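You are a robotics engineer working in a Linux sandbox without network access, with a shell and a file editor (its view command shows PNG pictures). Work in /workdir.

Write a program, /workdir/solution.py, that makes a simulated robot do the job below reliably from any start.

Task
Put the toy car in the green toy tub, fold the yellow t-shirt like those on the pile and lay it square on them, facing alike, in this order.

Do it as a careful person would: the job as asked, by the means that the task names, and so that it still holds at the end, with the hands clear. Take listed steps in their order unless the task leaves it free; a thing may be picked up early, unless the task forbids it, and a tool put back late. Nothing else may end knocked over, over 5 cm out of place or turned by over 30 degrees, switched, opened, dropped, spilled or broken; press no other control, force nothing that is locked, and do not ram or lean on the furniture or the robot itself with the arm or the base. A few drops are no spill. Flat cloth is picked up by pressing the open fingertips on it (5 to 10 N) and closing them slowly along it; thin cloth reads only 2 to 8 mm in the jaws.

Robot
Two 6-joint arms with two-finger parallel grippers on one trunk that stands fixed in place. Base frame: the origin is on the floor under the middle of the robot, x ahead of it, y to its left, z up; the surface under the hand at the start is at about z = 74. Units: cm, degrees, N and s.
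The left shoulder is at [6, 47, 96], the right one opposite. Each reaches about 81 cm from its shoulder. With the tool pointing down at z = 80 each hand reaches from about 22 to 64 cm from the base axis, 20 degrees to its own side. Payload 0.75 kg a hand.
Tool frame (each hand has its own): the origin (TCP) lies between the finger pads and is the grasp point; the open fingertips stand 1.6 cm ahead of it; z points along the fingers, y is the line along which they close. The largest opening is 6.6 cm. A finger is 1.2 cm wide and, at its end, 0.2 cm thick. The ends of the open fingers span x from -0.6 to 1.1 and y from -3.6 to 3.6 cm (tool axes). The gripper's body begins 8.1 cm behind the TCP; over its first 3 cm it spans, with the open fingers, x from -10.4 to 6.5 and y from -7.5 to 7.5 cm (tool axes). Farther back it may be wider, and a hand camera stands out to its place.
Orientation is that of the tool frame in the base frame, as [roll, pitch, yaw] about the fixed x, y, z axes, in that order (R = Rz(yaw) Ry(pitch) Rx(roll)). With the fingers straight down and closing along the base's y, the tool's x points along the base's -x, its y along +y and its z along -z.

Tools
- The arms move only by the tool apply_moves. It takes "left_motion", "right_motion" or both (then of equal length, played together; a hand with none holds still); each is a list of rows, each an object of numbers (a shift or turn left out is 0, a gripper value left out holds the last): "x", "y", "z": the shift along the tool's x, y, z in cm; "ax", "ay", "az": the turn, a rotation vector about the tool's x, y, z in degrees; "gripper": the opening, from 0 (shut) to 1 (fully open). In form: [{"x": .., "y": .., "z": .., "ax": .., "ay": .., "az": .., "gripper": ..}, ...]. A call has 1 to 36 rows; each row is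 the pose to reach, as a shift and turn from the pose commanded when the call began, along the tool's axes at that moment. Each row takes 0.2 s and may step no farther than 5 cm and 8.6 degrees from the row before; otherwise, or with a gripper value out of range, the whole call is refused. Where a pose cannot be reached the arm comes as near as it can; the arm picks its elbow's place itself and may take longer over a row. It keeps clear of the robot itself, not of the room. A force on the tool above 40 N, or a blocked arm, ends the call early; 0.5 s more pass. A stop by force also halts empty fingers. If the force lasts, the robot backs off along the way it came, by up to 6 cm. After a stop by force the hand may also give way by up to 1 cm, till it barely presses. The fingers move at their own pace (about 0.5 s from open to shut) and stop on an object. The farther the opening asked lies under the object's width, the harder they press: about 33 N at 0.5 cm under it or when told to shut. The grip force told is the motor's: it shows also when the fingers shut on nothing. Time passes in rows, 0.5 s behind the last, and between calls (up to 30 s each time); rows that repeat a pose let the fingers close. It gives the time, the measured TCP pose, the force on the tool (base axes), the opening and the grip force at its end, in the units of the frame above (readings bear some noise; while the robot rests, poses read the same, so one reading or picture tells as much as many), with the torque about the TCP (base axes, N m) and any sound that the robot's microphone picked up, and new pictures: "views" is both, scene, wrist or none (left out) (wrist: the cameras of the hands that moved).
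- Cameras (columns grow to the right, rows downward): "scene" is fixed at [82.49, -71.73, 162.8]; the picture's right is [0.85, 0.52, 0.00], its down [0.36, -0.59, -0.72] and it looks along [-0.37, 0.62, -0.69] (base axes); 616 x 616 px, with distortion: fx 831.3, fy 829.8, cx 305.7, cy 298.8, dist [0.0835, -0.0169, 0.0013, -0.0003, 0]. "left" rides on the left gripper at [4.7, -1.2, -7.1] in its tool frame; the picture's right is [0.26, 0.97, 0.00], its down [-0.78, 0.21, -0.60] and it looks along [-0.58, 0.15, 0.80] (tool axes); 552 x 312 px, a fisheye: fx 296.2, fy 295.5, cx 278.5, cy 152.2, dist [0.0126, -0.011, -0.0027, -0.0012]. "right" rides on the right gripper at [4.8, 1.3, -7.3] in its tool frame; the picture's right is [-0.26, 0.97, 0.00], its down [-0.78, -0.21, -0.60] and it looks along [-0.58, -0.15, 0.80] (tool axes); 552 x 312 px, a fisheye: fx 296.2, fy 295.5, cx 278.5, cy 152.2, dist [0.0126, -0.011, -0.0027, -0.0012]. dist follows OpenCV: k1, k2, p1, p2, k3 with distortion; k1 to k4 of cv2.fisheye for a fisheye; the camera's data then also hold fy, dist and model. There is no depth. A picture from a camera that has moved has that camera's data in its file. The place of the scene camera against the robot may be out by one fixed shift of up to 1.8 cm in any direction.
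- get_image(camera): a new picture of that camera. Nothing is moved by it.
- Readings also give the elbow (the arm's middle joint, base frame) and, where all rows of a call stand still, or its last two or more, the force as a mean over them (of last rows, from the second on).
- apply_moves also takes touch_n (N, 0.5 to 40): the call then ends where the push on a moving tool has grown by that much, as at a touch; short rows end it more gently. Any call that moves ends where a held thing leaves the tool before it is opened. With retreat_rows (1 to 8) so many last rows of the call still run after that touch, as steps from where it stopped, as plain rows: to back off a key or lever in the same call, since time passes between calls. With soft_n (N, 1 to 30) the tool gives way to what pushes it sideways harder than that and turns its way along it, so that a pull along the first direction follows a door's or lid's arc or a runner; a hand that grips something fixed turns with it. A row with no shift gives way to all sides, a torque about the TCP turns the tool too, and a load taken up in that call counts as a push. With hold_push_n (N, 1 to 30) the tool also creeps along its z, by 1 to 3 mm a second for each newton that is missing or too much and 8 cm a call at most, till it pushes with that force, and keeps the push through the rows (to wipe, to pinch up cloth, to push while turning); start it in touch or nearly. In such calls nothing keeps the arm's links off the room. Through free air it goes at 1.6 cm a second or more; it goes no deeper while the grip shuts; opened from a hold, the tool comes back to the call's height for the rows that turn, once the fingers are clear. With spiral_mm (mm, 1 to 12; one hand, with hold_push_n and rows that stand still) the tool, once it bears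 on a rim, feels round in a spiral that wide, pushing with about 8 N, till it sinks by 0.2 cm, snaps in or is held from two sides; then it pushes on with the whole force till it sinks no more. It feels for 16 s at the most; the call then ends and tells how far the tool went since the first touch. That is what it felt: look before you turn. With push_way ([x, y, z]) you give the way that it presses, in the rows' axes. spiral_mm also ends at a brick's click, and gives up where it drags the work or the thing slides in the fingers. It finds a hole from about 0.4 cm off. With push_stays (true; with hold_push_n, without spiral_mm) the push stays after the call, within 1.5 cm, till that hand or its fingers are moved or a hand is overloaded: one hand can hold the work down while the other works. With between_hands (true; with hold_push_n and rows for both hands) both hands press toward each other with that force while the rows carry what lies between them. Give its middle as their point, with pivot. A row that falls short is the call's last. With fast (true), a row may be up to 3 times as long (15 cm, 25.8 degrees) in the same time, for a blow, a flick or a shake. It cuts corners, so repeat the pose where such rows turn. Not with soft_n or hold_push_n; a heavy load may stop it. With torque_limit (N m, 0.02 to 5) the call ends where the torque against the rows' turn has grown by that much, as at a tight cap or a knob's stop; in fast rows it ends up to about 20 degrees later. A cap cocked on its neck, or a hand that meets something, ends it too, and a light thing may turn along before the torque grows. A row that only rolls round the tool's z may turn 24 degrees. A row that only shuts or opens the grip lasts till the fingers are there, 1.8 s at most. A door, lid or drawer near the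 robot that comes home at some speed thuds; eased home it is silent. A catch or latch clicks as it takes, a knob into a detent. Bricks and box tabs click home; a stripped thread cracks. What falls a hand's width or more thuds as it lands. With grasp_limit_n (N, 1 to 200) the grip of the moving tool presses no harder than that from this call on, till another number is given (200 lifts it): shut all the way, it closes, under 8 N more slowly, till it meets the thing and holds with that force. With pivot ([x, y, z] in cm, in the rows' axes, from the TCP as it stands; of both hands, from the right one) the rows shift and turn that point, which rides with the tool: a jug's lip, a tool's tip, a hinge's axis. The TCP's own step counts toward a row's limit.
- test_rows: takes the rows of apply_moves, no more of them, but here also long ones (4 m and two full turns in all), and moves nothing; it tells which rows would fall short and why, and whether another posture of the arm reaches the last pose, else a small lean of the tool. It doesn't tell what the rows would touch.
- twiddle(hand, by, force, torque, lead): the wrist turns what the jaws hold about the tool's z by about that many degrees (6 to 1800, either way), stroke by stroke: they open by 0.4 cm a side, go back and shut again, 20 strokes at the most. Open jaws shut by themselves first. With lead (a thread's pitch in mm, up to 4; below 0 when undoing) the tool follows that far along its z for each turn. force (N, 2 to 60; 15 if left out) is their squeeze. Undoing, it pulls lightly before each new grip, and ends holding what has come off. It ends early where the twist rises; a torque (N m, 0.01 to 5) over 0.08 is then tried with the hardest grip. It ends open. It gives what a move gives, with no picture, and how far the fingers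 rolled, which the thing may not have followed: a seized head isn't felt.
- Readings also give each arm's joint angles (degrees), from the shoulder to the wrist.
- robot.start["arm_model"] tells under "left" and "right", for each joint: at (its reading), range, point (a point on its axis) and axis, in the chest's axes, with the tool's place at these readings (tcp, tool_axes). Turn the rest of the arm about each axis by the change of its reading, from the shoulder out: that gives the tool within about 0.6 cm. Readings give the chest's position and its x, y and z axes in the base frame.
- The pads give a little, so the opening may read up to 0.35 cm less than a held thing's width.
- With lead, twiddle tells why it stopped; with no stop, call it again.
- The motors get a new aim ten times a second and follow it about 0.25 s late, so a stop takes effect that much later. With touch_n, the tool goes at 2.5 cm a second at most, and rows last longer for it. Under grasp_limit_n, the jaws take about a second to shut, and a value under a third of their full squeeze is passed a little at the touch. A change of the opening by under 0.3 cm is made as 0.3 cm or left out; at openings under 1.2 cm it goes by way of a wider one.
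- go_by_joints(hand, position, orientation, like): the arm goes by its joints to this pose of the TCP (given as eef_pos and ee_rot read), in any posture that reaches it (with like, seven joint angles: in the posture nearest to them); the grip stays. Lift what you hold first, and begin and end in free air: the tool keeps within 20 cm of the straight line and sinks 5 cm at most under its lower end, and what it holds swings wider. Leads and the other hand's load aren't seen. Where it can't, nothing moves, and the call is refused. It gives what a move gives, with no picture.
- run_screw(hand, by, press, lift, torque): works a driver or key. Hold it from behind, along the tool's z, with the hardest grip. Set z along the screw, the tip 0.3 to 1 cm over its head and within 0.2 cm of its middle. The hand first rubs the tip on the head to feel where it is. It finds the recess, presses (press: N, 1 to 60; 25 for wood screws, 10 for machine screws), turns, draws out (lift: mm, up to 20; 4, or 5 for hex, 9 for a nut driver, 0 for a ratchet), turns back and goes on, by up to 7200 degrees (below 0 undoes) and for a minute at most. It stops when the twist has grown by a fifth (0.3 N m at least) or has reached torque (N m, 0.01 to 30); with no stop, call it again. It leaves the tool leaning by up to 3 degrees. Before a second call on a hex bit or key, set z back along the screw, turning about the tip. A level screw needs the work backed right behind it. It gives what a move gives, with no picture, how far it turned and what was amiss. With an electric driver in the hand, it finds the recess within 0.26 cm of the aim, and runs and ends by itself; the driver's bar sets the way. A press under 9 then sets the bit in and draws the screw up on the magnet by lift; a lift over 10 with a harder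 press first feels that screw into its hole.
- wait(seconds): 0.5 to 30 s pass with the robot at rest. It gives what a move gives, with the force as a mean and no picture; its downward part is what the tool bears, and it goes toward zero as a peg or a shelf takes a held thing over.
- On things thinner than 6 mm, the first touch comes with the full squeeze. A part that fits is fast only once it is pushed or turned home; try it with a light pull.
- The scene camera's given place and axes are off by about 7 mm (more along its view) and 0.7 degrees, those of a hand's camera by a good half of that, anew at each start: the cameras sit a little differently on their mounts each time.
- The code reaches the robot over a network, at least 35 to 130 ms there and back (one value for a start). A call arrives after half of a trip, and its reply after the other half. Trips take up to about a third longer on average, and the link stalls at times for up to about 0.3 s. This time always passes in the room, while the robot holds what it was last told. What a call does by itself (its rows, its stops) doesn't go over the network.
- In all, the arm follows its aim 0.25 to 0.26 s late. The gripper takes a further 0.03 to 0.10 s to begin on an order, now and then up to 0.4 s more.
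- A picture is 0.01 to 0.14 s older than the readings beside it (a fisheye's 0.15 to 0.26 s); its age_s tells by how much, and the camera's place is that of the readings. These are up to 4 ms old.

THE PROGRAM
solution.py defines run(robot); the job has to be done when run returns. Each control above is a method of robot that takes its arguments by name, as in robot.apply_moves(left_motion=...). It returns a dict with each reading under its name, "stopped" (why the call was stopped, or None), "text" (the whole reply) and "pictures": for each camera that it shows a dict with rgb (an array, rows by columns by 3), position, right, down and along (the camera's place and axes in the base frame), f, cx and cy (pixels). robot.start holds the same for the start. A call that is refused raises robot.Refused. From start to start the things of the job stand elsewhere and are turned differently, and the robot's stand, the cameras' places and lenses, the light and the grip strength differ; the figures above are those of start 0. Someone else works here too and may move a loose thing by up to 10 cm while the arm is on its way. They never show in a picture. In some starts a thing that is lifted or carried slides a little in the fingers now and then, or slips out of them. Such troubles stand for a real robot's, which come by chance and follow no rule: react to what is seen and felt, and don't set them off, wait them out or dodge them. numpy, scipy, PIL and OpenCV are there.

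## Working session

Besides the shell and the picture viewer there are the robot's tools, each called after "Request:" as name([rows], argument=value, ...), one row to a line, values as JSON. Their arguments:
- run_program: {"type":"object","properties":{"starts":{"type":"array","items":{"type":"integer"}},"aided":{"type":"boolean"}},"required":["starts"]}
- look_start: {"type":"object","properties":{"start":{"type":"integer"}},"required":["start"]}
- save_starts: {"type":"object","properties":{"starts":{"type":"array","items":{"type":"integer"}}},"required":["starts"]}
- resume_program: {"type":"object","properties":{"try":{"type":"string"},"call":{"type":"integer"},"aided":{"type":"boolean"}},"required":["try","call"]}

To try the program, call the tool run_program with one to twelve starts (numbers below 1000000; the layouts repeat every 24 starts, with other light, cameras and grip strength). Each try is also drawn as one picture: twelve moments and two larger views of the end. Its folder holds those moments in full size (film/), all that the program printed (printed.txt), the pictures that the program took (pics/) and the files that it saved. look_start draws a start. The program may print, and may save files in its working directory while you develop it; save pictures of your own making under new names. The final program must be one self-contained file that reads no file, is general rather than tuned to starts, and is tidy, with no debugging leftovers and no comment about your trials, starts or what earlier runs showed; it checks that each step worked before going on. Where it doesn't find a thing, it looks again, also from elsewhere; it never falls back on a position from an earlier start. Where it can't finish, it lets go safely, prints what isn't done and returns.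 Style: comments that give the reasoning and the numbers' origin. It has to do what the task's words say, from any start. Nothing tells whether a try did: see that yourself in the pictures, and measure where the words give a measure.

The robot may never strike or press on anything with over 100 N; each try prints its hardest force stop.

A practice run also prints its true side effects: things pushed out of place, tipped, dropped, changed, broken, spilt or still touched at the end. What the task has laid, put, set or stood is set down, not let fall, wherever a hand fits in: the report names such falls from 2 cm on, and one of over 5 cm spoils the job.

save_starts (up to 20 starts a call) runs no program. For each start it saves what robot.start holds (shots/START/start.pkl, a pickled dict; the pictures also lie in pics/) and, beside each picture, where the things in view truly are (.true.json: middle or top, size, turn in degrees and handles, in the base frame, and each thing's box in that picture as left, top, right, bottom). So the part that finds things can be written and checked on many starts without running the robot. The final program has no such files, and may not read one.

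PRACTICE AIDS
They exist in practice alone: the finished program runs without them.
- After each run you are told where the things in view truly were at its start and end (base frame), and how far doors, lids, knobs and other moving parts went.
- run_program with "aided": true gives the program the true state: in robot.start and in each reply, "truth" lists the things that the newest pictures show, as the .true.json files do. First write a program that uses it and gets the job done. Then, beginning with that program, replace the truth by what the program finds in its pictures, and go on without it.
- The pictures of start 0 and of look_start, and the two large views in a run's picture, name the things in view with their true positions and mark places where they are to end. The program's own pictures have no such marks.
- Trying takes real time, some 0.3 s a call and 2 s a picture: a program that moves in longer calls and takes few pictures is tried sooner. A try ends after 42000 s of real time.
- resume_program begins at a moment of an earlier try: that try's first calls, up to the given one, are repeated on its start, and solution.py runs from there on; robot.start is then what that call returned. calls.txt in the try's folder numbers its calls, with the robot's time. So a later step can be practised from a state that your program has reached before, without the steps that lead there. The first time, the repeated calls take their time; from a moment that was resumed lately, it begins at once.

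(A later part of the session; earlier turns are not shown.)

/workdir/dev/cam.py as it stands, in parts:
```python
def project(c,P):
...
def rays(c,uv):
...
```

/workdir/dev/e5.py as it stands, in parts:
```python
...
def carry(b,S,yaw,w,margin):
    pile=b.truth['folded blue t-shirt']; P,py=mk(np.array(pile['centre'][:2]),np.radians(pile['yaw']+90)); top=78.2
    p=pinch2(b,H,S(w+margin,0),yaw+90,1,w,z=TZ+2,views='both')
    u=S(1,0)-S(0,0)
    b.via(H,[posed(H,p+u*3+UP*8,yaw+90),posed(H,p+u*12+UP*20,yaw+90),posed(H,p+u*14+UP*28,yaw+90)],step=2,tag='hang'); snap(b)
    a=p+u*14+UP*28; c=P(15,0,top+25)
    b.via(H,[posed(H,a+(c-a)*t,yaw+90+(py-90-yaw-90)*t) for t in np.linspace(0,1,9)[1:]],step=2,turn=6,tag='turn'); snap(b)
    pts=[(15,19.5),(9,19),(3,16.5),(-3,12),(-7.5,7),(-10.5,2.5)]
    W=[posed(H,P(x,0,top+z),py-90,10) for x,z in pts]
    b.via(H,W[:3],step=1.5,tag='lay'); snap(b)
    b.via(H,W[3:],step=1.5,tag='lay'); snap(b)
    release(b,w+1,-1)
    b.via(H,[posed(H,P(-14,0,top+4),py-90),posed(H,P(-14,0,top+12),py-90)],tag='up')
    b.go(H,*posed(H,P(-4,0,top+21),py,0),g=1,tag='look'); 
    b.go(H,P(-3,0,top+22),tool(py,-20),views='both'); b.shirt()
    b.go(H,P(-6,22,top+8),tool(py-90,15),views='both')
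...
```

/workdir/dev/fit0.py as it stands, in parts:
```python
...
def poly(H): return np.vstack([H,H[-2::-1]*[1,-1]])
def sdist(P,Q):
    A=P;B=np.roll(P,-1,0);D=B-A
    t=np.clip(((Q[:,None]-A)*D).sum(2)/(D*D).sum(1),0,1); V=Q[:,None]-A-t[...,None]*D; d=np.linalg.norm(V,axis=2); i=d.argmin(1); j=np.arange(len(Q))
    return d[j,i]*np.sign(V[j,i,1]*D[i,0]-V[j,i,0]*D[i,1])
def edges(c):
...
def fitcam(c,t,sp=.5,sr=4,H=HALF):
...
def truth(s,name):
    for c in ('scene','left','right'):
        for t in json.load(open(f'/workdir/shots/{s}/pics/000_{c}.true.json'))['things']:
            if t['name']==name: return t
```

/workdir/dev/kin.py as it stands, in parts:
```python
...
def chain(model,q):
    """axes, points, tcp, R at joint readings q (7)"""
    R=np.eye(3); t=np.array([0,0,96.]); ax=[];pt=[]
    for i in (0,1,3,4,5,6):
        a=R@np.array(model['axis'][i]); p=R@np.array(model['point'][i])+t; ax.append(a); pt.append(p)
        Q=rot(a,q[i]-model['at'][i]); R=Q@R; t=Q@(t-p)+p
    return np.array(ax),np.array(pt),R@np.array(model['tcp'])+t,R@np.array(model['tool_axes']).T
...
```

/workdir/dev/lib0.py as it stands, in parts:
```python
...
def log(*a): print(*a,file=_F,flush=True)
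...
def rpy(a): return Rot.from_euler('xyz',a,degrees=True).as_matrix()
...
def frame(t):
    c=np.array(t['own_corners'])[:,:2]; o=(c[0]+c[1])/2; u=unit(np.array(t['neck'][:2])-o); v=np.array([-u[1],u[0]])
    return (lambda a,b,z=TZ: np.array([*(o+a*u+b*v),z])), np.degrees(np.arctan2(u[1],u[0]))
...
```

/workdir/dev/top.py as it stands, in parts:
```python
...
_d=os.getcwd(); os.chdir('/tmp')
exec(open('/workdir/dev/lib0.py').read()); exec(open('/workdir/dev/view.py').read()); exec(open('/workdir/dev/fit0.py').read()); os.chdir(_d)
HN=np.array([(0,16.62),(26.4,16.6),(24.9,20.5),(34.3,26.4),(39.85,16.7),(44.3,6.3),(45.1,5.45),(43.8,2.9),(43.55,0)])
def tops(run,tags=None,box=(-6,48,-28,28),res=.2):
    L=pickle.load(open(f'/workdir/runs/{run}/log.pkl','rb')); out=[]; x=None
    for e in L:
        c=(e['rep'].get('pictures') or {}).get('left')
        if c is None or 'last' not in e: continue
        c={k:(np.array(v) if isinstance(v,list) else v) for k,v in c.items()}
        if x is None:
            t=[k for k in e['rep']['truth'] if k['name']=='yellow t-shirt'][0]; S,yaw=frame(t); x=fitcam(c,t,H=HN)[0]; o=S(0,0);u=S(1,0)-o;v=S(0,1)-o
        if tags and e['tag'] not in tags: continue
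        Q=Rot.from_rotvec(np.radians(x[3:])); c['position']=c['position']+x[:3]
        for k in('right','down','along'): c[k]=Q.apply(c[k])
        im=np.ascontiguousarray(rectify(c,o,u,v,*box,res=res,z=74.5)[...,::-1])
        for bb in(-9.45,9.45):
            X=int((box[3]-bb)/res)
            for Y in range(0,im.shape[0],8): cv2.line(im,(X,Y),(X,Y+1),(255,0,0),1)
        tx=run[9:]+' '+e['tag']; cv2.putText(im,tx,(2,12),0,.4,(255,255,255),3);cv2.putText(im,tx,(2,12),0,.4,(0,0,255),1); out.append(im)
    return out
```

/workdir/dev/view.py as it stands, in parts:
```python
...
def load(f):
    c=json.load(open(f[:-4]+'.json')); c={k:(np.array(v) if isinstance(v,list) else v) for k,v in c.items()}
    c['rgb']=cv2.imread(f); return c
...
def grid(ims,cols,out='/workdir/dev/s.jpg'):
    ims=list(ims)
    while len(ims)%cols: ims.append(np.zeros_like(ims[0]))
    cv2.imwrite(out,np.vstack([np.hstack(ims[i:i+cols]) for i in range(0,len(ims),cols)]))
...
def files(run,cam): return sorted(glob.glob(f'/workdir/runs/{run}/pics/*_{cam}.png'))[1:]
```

View /workdir/dev/s.jpg

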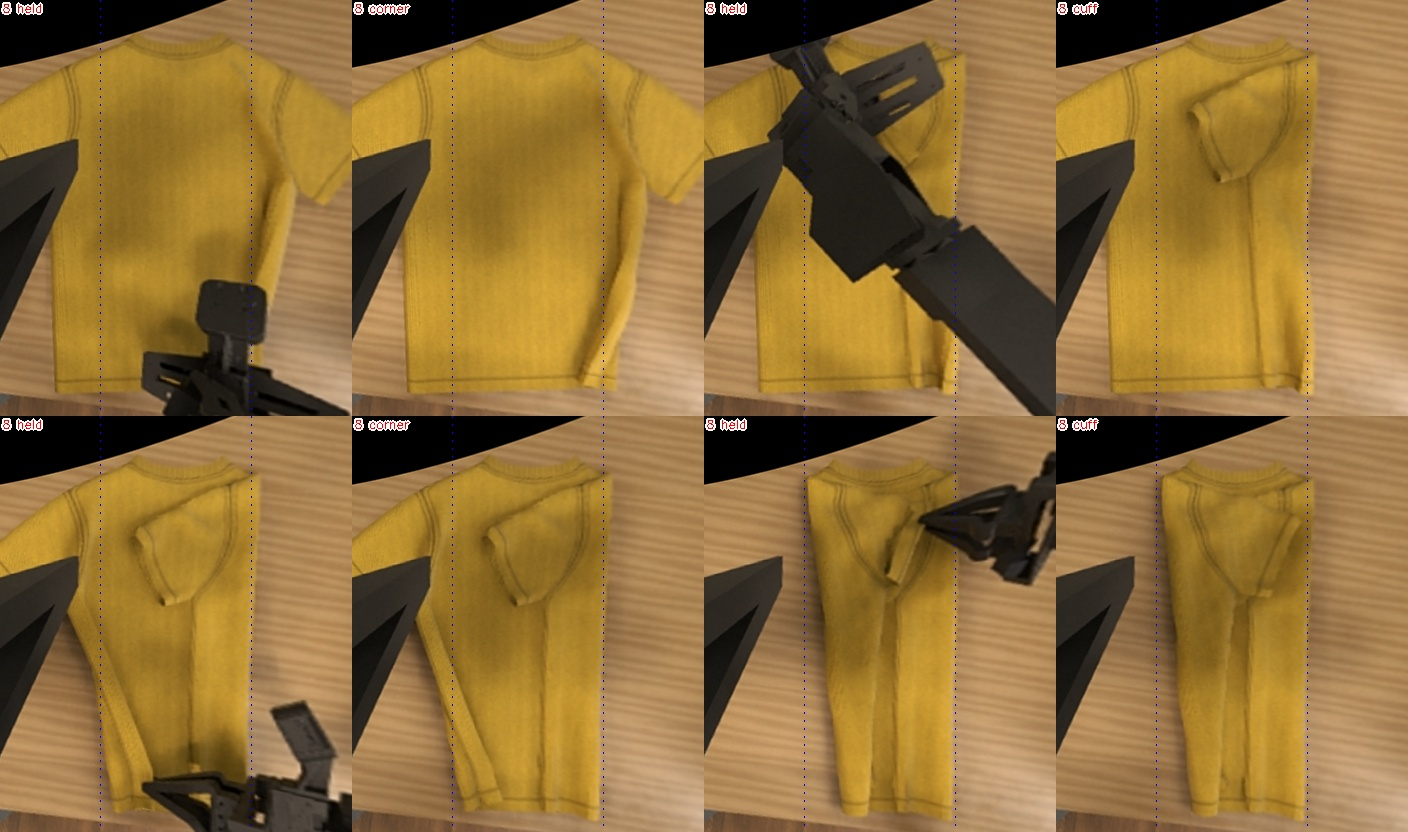

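```bash
cd /workdir; cat dev/kin.py; cat dev/e4.py; python3 - <<'E'
import pickle,numpy as np
s=pickle.load(open('/workdir/shots/3/start.pkl','rb'))
print(list(s)); print(s['arm_model']['right']); print({k:v for k,v in s['pictures']['right'].items() if k!='rgb'})
L=pickle.load(open('/workdir/runs/007_start3/log.pkl','rb')); print(len(L),[ (e['tag'],list(e['rep'].get('pictures') or {})) for e in L[:12]])
L=pickle.load(open('/workdir/runs/010_start3/log.pkl','rb')); print([list(e['rep']) for e in L if 'last' in e][0])
c=pickle.load(open('/workdir/dev/camfits.pkl','rb')); print(type(c),len(c))
E
```

```text
import os
os.chdir('/tmp'); exec(open('/workdir/dev/lib0.py').read()); os.chdir('/workdir')
exec(open('/workdir/dev/cam.py').read())
np.set_printoptions(precision=2,suppress=True,linewidth=170)
def chain(model,q):
    """axes, points, tcp, R at joint readings q (7)"""
    R=np.eye(3); t=np.array([0,0,96.]); ax=[];pt=[]
    for i in (0,1,3,4,5,6):
        a=R@np.array(model['axis'][i]); p=R@np.array(model['point'][i])+t; ax.append(a); pt.append(p)
        Q=rot(a,q[i]-model['at'][i]); R=Q@R; t=Q@(t-p)+p
    return np.array(ax),np.array(pt),R@np.array(model['tcp'])+t,R@np.array(model['tool_axes']).T
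def jac(model,q):
    ax,pt,p,R=chain(model,q); return np.vstack([np.cross(ax,p-pt).T,ax.T]),p,R
def run(robot):
    b=Bot(robot); t=b.shirt(); S,yaw=frame(t); rng=np.random.default_rng(int(b.cmd['left'][0][0]*100))
    LOG.append(dict(tag='start',cmd=dict(b.cmd),rep=robot.start))
    def okd(h,p,R): return ok(h,p,R) and ik(h,p,R)['d']<58.5 and abs(ik(h,p,R)['q'][3])<70
    b.go('left',[25,30,100],tool(-30),leak=0)
    n=0
    while n<22:
        h='right'
        p=np.array([rng.uniform(28,68),rng.uniform(-60,-8),rng.choice([80,82,88,98,106])]); R=tool(rng.uniform(-50,60),rng.uniform(-25,40),rng.uniform(-15,15))
        if not all(okd(h,w[0],w[1]) for w in b.line(b.cmd[h],(p,R))) or (p[1]<-45 and p[2]<85): continue
        if min(w[0][2] for w in b.line(b.cmd[h],(p,R)))<85 and min(p[1],b.cmd[h][0][1])<-45: continue
        b.go(h,p,R,leak=0,views='wrist',hold=2); n+=1
    b.go('right',[28,-55,100],tool(0),leak=0)
    n=0
    while n<14:
        h='left'
        p=np.array([rng.uniform(28,60),rng.uniform(-10,25),rng.choice([86,90,98,106])]); R=tool(rng.uniform(-130,20),rng.uniform(-20,40),rng.uniform(-15,15))
        if not all(okd(h,w[0],w[1]) for w in b.line(b.cmd[h],(p,R))): continue
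        b.go(h,p,R,leak=0,views='wrist',hold=2); n+=1
    b.pic('scene')
    save()
['stopped', 'text', 'time', 'left_eef_pos', 'left_ee_rot', 'left_force', 'left_moment', 'left_opening', 'left_grasp_force', 'left_joint angles', 'left_elbow', 'right_eef_pos', 'right_ee_rot', 'right_force', 'right_moment', 'right_opening', 'right_grasp_force', 'right_joint angles', 'right_elbow', 'chest position', 'chest axes', 'pictures', 'arm_model']
{'at': [24.62, 15.81, 0.0, 80.34, -0.03, 85.2, 24.43], 'range': [[-175.0, 175.0], [-104.0, 70.0], [0.0, 0.0], [2.0, 178.0], [-175.0, 175.0], [-105.0, 126.0], [-175.0, 175.0]], 'point': [[6.0, -47.0, -4.8], [6.0, -47.0, 0.0], [6.0, -47.0, 0.0], [18.64, -41.21, 27.24], [36.72, -32.93, 25.1], [45.76, -28.78, 24.03], [45.54, -28.89, 13.56]], 'axis': [[0.0, 0.0, 1.0], [-0.4166, 0.9091, 0.0], [0.0, 0.0, 0.0], [-0.4166, 0.9091, 0.0], [0.9039, 0.4142, -0.1071], [-0.4166, 0.9091, -0.0006], [-0.0211, -0.0103, -0.9997]], 'slides': [False, False, False, False, False, False, False], 'tcp': [45.34, -28.99, 4.06], 'tool_axes': [[-0.9998, -0.0024, 0.0203], [-0.0026, 0.9999, -0.0103], [-0.0203, -0.0103, -0.9997]]}
{'position': array([ 40.64, -27.67, 107.39]), 'right': array([ 0.2544,  0.967 , -0.0157]), 'down': array([ 0.7871, -0.1975,  0.5844]), 'along': array([ 0.562 , -0.1611, -0.8113]), 'f': 296.2, 'cx': 278.5, 'cy': 152.2, 'fy': 295.5, 'dist': array([ 0.0126, -0.011 , -0.0027, -0.0012]), 'model': 'fisheye', 'age_s': 0.245}
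40 [('start', ['scene', 'right', 'left']), ('', []), ('', ['right']), ('', ['right']), ('', ['right']), ('', ['right']), ('', ['right']), ('', ['right']), ('', ['right']), ('', ['right']), ('', ['right']), ('', ['right'])]
['stopped', 'text', 'taken', 'truth', 'pictures']
<class 'list'> 66
```

```bash
cd /workdir; cat > /tmp/c.py <<'E'
import pickle
exec(open('/workdir/dev/fit0.py').read())
HN=np.array([(0,16.62),(26.4,16.6),(24.9,20.5),(34.3,26.4),(39.85,16.7),(44.3,6.3),(45.1,5.45),(43.8,2.9),(43.55,0)])
def view_res(c,d,t,x):
    S,yaw=frame(t); o=S(0,0); u=S(1,0)-o; v=S(0,1)-o
    dd=Rot.from_rotvec(x[3:]).apply(d); p=c['position']+x[:3]; k=(74.25-p[2])/dd[:,2]; Q=p+dd*k[:,None]-o
    return sdist(poly(HN),np.c_[Q@u,Q@v])/(k/c['f']*2.5)
for s in (22,3,10,5):
    L=pickle.load(open(f'/workdir/runs/007_start{s}/log.pkl','rb')); M=L[0]['rep']['arm_model']
    t=[k for k in L[0]['rep']['truth'] if k['name']=='yellow t-shirt'][0]
    for h in('right','left'):
        V=[]
        for e in L:
            r=e['rep']; c=(r.get('pictures') or {}).get(h)
            if c is None or h+'_joint angles' not in r: continue
            f=fitcam(c,t,H=HN)
            if f is None or f[2]>1.0: continue
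            ax,pt,p,R=chain(M[h],r[h+'_joint angles']); R=rpy(r[h+'_ee_rot'])
            J=np.vstack([np.cross(ax,c['position']-pt).T,ax.T]); Mo=np.block([[R,np.zeros((3,3))],[np.zeros((3,3)),R]])
            Jt=np.cross(ax,np.array(r[h+'_eef_pos'])-pt).T
            pts=edges(c)[0][::4]; V.append(dict(c=c,d=rays(c,pts),J=J,Mo=Mo,x=f[0],sd=f[1],Jt=Jt,tcp=np.array(r[h+'_eef_pos']),q=r[h+'_joint angles']))
        def X(z,v): return v['J']@np.radians(z[:6])+v['Mo']@np.r_[z[6:9],np.radians(z[9:12])]+np.r_[z[12:15],0,0,0]
        def res(z): return np.concatenate([view_res(v['c'],v['d'],t,X(z,v)) for v in V]+[z[:6]/3,z[6:9]/.3,z[9:12]/.4,z[12:]/1])
        A=np.vstack([np.hstack([v['J']*np.r_[1,1,1,57.3,57.3,57.3][:,None]/57.3,v['Mo'],np.eye(6)[:,:3]])/(v['sd'][:,None]+.15) for v in V]+[np.diag(1/np.r_[[3]*6,[.3]*3,[.4]*3,[1]*3])])
        z=np.linalg.lstsq(A,np.r_[np.concatenate([v['x']/(v['sd']+.15) for v in V]),np.zeros(15)],rcond=None)[0]
        r=least_squares(res,z,loss='cauchy',f_scale=1.); z=r.x
        err=[np.median(abs(view_res(v['c'],v['d'],t,X(z,v))))*2.5 for v in V]
        D=np.array([v['x']-X(z,v)*np.r_[1,1,1,57.3,57.3,57.3] for v in V if v['sd'].max()<.5])
        T=np.array([v['Jt']@np.radians(z[:6])+z[12:] for v in V])
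        print(s,h,len(V),'q',z[:6].round(1),'mount',z[6:12].round(2),'base',z[12:].round(1),'px med',np.median(err).round(1),'max',np.max(err).round(1))
        print('     resid sd',D.std(0).round(2),len(D),'tcp err mean',T.mean(0).round(1),'sd',T.std(0).round(1))
E
python3 /tmp/c.py
```

```text
22 right 13 q [-0.1  0.1 -1.2 -0.1 -1.6 -0.8] mount [-0.01  0.06 -0.37  0.28  0.2  -0.02] base [-1.3  0.1 -0.4] px med 0.4 max 1.3
     resid sd [0.22 0.22 0.12 0.15 0.15 0.13] 6 tcp err mean [-0.3  0.2  0.3] sd [0.2 0.4 0.3]
22 left 11 q [-0.8 -0.2 -0.9  2.6  4.7  2.4] mount [ 0.2   0.11  0.85  0.42  0.15 -0.03] base [ 1.2  0.3 -0.3] px med 0.5 max 1.2
     resid sd [0.41 0.23 0.06 0.16 0.37 0.19] 5 tcp err mean [0.4 1.  0.3] sd [0.2 0.3 0.3]
3 right 8 q [-0.6 -0.  -0.1  2.   3.9 -2.3] mount [ 0.34  0.18  0.1  -0.5  -0.66 -0.05] base [ 1.4 -0.1  0.4] px med 0.6 max 0.8
     resid sd [0.16 0.19 0.16 0.19 0.1  0.32] 6 tcp err mean [ 0.3 -0.2  0.5] sd [0.2 0.7 0.2]
3 left 13 q [-0.1 -0.1  0.1 -0.1 -1.1 -5.4] mount [ 0.28 -0.08 -0.02 -0.05 -0.15  0.03] base [-0.2 -0.   0. ] px med 0.6 max 396.2
     resid sd [0.13 0.2  0.11 0.09 0.31 0.24] 9 tcp err mean [ 0.1 -0.1  0.1] sd [0.1 0.1 0.1]
10 right 8 q [ 0.5 -0.1 -0.4 -1.4  3.6  2.6] mount [-0.03  0.42 -0.58  0.11 -0.13  0.01] base [ 0.8 -0.2 -0.3] px med 0.5 max 8.0
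     resid sd [0.01 0.06 0.3  0.54 0.37 0.28] 3 tcp err mean [-0.1 -0.5 -0. ] sd [0.2 0.3 0.3]
10 left 6 q [ 0.7  0.2  0.3 -1.5  0.4  4.1] mount [-0.02 -0.1   0.71 -0.53 -0.12 -0.02] base [0.5 0.3 0.8] px med 0.5 max 0.9
     resid sd [0.32 0.27 0.18 0.2  0.23 0.25] 6 tcp err mean [0.2 0.3 0.4] sd [0.2 0.1 0.1]
5 right 15 q [-0.7 -0.9  1.1  2.7  0.6  0.6] mount [ 0.7   0.39 -0.3  -0.39 -0.29 -0.4 ] base [ 0.6 -0.2  0.1] px med 0.8 max 2.5
     resid sd [0.25 0.37 0.35 0.76 0.2  0.36] 12 tcp err mean [-0.1 -0.4  0.1] sd [0.1 0.3 0.1]
5 left 15 q [-0.7 -0.7  0.1  1.8 -2.1 -0.9] mount [-0.36 -0.04 -0.14  0.25  0.33  0.  ] base [-1.   0.1 -0.3] px med 0.4 max 1.3
     resid sd [0.14 0.16 0.15 0.15 0.29 0.2 ] 8 tcp err mean [-0.5 -0.4  0.3] sd [0.2 0.1 0.3]
```

```bash
cd /workdir
cat > /tmp/v.py <<'E'
exec(open('/workdir/dev/view.py').read())
ims=[cv2.imread(f) for f in [files('008_start3','right')[0],files('008_start11','right')[0],files('008_start16','right')[0],'/workdir/shots/5/pics/000_right.png','/workdir/shots/5/pics/000_left.png','/workdir/shots/12/pics/000_right.png',files('008_start11','right')[-2],files('008_start8','right')[-1]]]
grid(ims,2)
E
python3 /tmp/v.py
```

```text
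(no output)
```

View /workdir/dev/s.jpg

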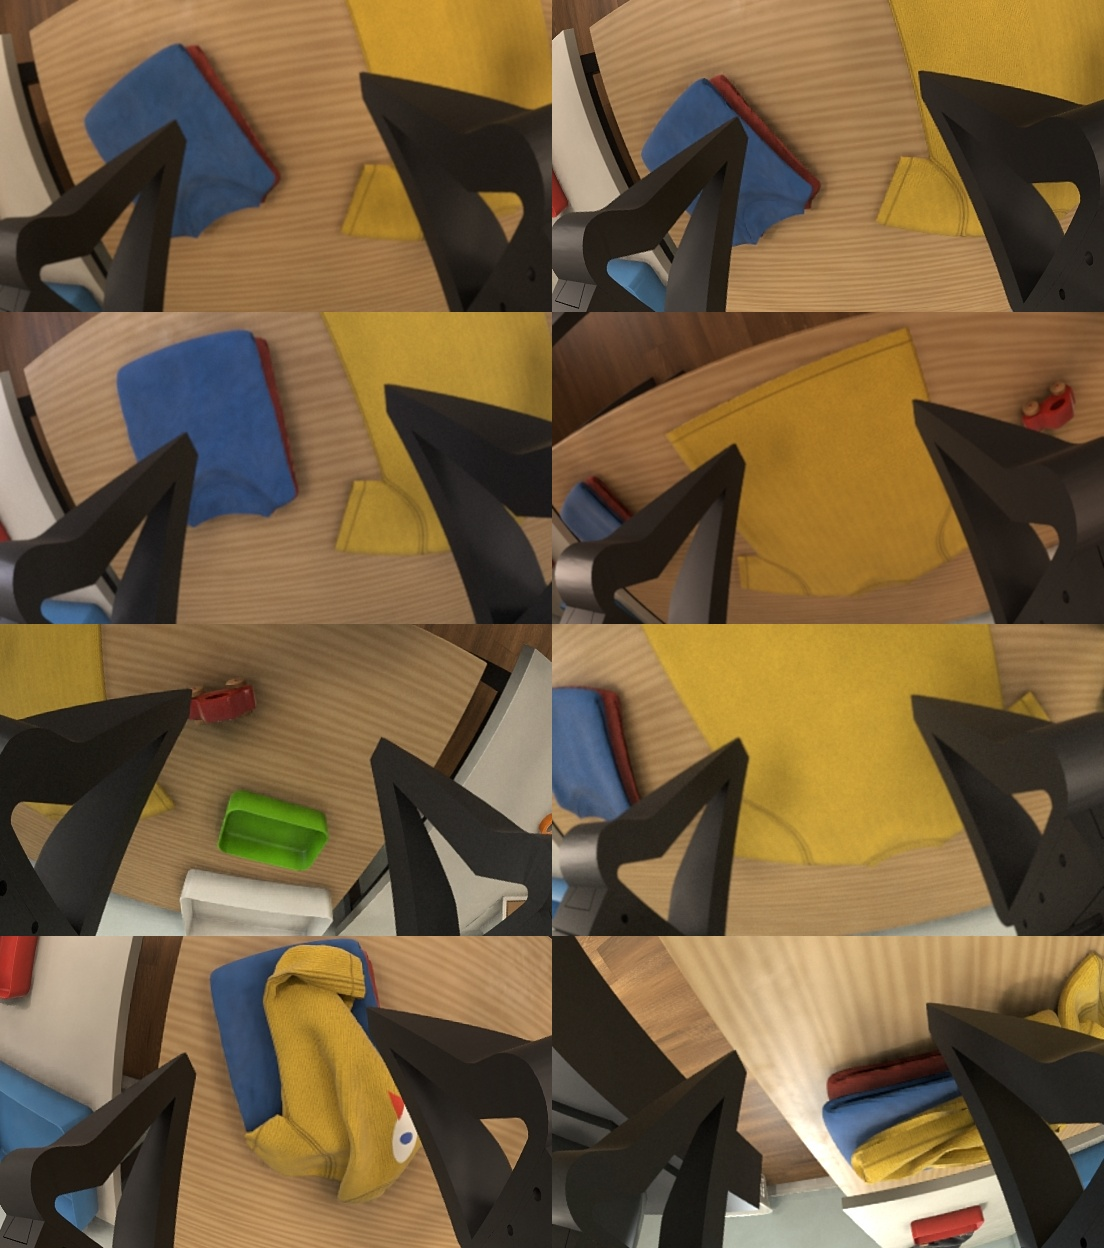

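```bash
cd /workdir; python3 - <<'E'
import json
for t in json.load(open('shots/3/pics/000_scene.true.json'))['things']: print({k:v for k,v in t.items() if k!='box'})
print([k for k in json.load(open('shots/3/pics/000_scene.true.json'))])
E
cat > /tmp/v.py <<'E'
exec(open('/workdir/dev/fit0.py').read()); exec(open('/workdir/dev/view.py').read())
R={}
for s in range(28):
    t=truth(s,'yellow t-shirt'); S,yaw=frame(t); car=truth(s,'toy car'); tub=truth(s,'green toy tub'); p=truth(s,'folded blue t-shirt')
    for cam in('scene','left','right'):
        c=load(f'/workdir/shots/{s}/pics/000_{cam}.png'); im=cv2.GaussianBlur(c['rgb'][...,::-1].astype(np.float32),(0,0),.8)+3
        lo,hi=edges({**c,'rgb':c['rgb'][...,::-1]})[1]; R.setdefault(cam+' 2means',[]).append((lo,hi,0))
        if cam!='scene': continue
        for n,P in(('yellow',S(20,8)),('wood',S(10,20)),('car',np.array(car['centre'])+[0,0,.3]),('tub',tub['centre']),('blue',p and np.array(p['centre'])+[0,0,1])):
            if P is None: continue
            u,v=project(c,[P])[0].astype(int)
            if 4<u<610 and 4<v<610:
                r,g,b=np.median(im[v-4:v+5,u-4:u+5].reshape(-1,3),0); R.setdefault(n,[]).append((np.log(r/g),np.log(g/b),max(r,g,b)))
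for k,v in R.items(): v=np.array(v); print(k,len(v),np.percentile(v,[0,10,50,90,100],axis=0).T.round(2).tolist())
E
python3 /tmp/v.py
```

```text
{'name': 'toy car', 'centre': [22.9, -3.1, 76.2], 'size': [8.8, 4.3, 4.3], 'yaw': -28.0, 'tilt': 0, 'foot_top_z': [74.0, 78.3]}
{'name': 'toy tub', 'top': [43.2, 8.4, 74.4], 'size': [14.4, 9.4], 'yaw': -88.0}
{'name': 'yellow t-shirt', 'centre': [48.1, -23.9, 74.2], 'corners': [[23.1, -10.2, 74.2], [27.2, -43.3, 74.2], [62.6, -47.6, 74.3], [56.4, 2.5, 74.3]], 'top_z': 74.8, 'own_corners': [[27.2, -43.3, 74.2], [23.1, -10.2, 74.2], [56.4, 2.5, 74.3], [62.6, -47.6, 74.3]], 'lies_open': 1.0, 'neck': [68.2, -21.5, 74.2]}
{'name': 'green toy tub', 'centre': [43.2, 8.4, 76.2], 'size': [15.0, 10.0, 4.5], 'yaw': -88.0, 'tilt': 0, 'foot_top_z': [74.0, 78.5]}
{'name': 'folded blue t-shirt', 'centre': [44.7, -66.3, 77.1], 'size': [18.9, 22.9, 2.1], 'yaw': -72.0, 'tilt': 0, 'foot_top_z': [76.1, 78.2]}
{'name': 'folded red t-shirt', 'centre': [45.7, -65.2, 75.0], 'size': [18.9, 22.9, 2.1], 'yaw': -75.0, 'tilt': 0, 'foot_top_z': [73.8, 76.2]}
['time_s', 'things']
scene 2means 28 [[0.28, 0.33, 0.38, 0.41, 0.44], [0.77, 0.87, 0.99, 1.04, 1.09], [0.0, 0.0, 0.0, 0.0, 0.0]]
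yellow 28 [[0.16, 0.19, 0.23, 0.25, 0.28], [0.8, 0.87, 0.99, 1.05, 1.11], [145.44, 149.75, 177.58, 203.99, 214.16]]
wood 28 [[0.08, 0.17, 0.23, 0.27, 0.28], [0.08, 0.26, 0.37, 0.44, 0.68], [20.32, 136.47, 150.79, 178.1, 219.83]]
car 28 [[0.39, 0.61, 0.92, 1.1, 1.13], [0.08, 0.11, 0.21, 0.57, 0.67], [47.73, 59.27, 129.09, 166.0, 179.92]]
tub 28 [[-0.49, -0.47, -0.41, -0.35, -0.31], [0.84, 1.02, 1.19, 1.45, 1.62], [84.96, 101.98, 125.06, 158.72, 166.03]]
left 2means 28 [[0.3, 0.34, 0.41, 0.45, 0.47], [0.83, 0.87, 0.94, 1.02, 1.03], [0.0, 0.0, 0.0, 0.0, 0.0]]
right 2means 28 [[0.31, 0.36, 0.4, 0.45, 0.47], [0.9, 0.96, 1.02, 1.08, 1.11], [0.0, 0.0, 0.0, 0.0, 0.0]]
blue 3 [[-0.27, -0.27, -0.25, -0.17, -0.15], [-0.35, -0.33, -0.28, -0.22, -0.21], [97.73, 101.39, 116.06, 133.62, 138.01]]
```

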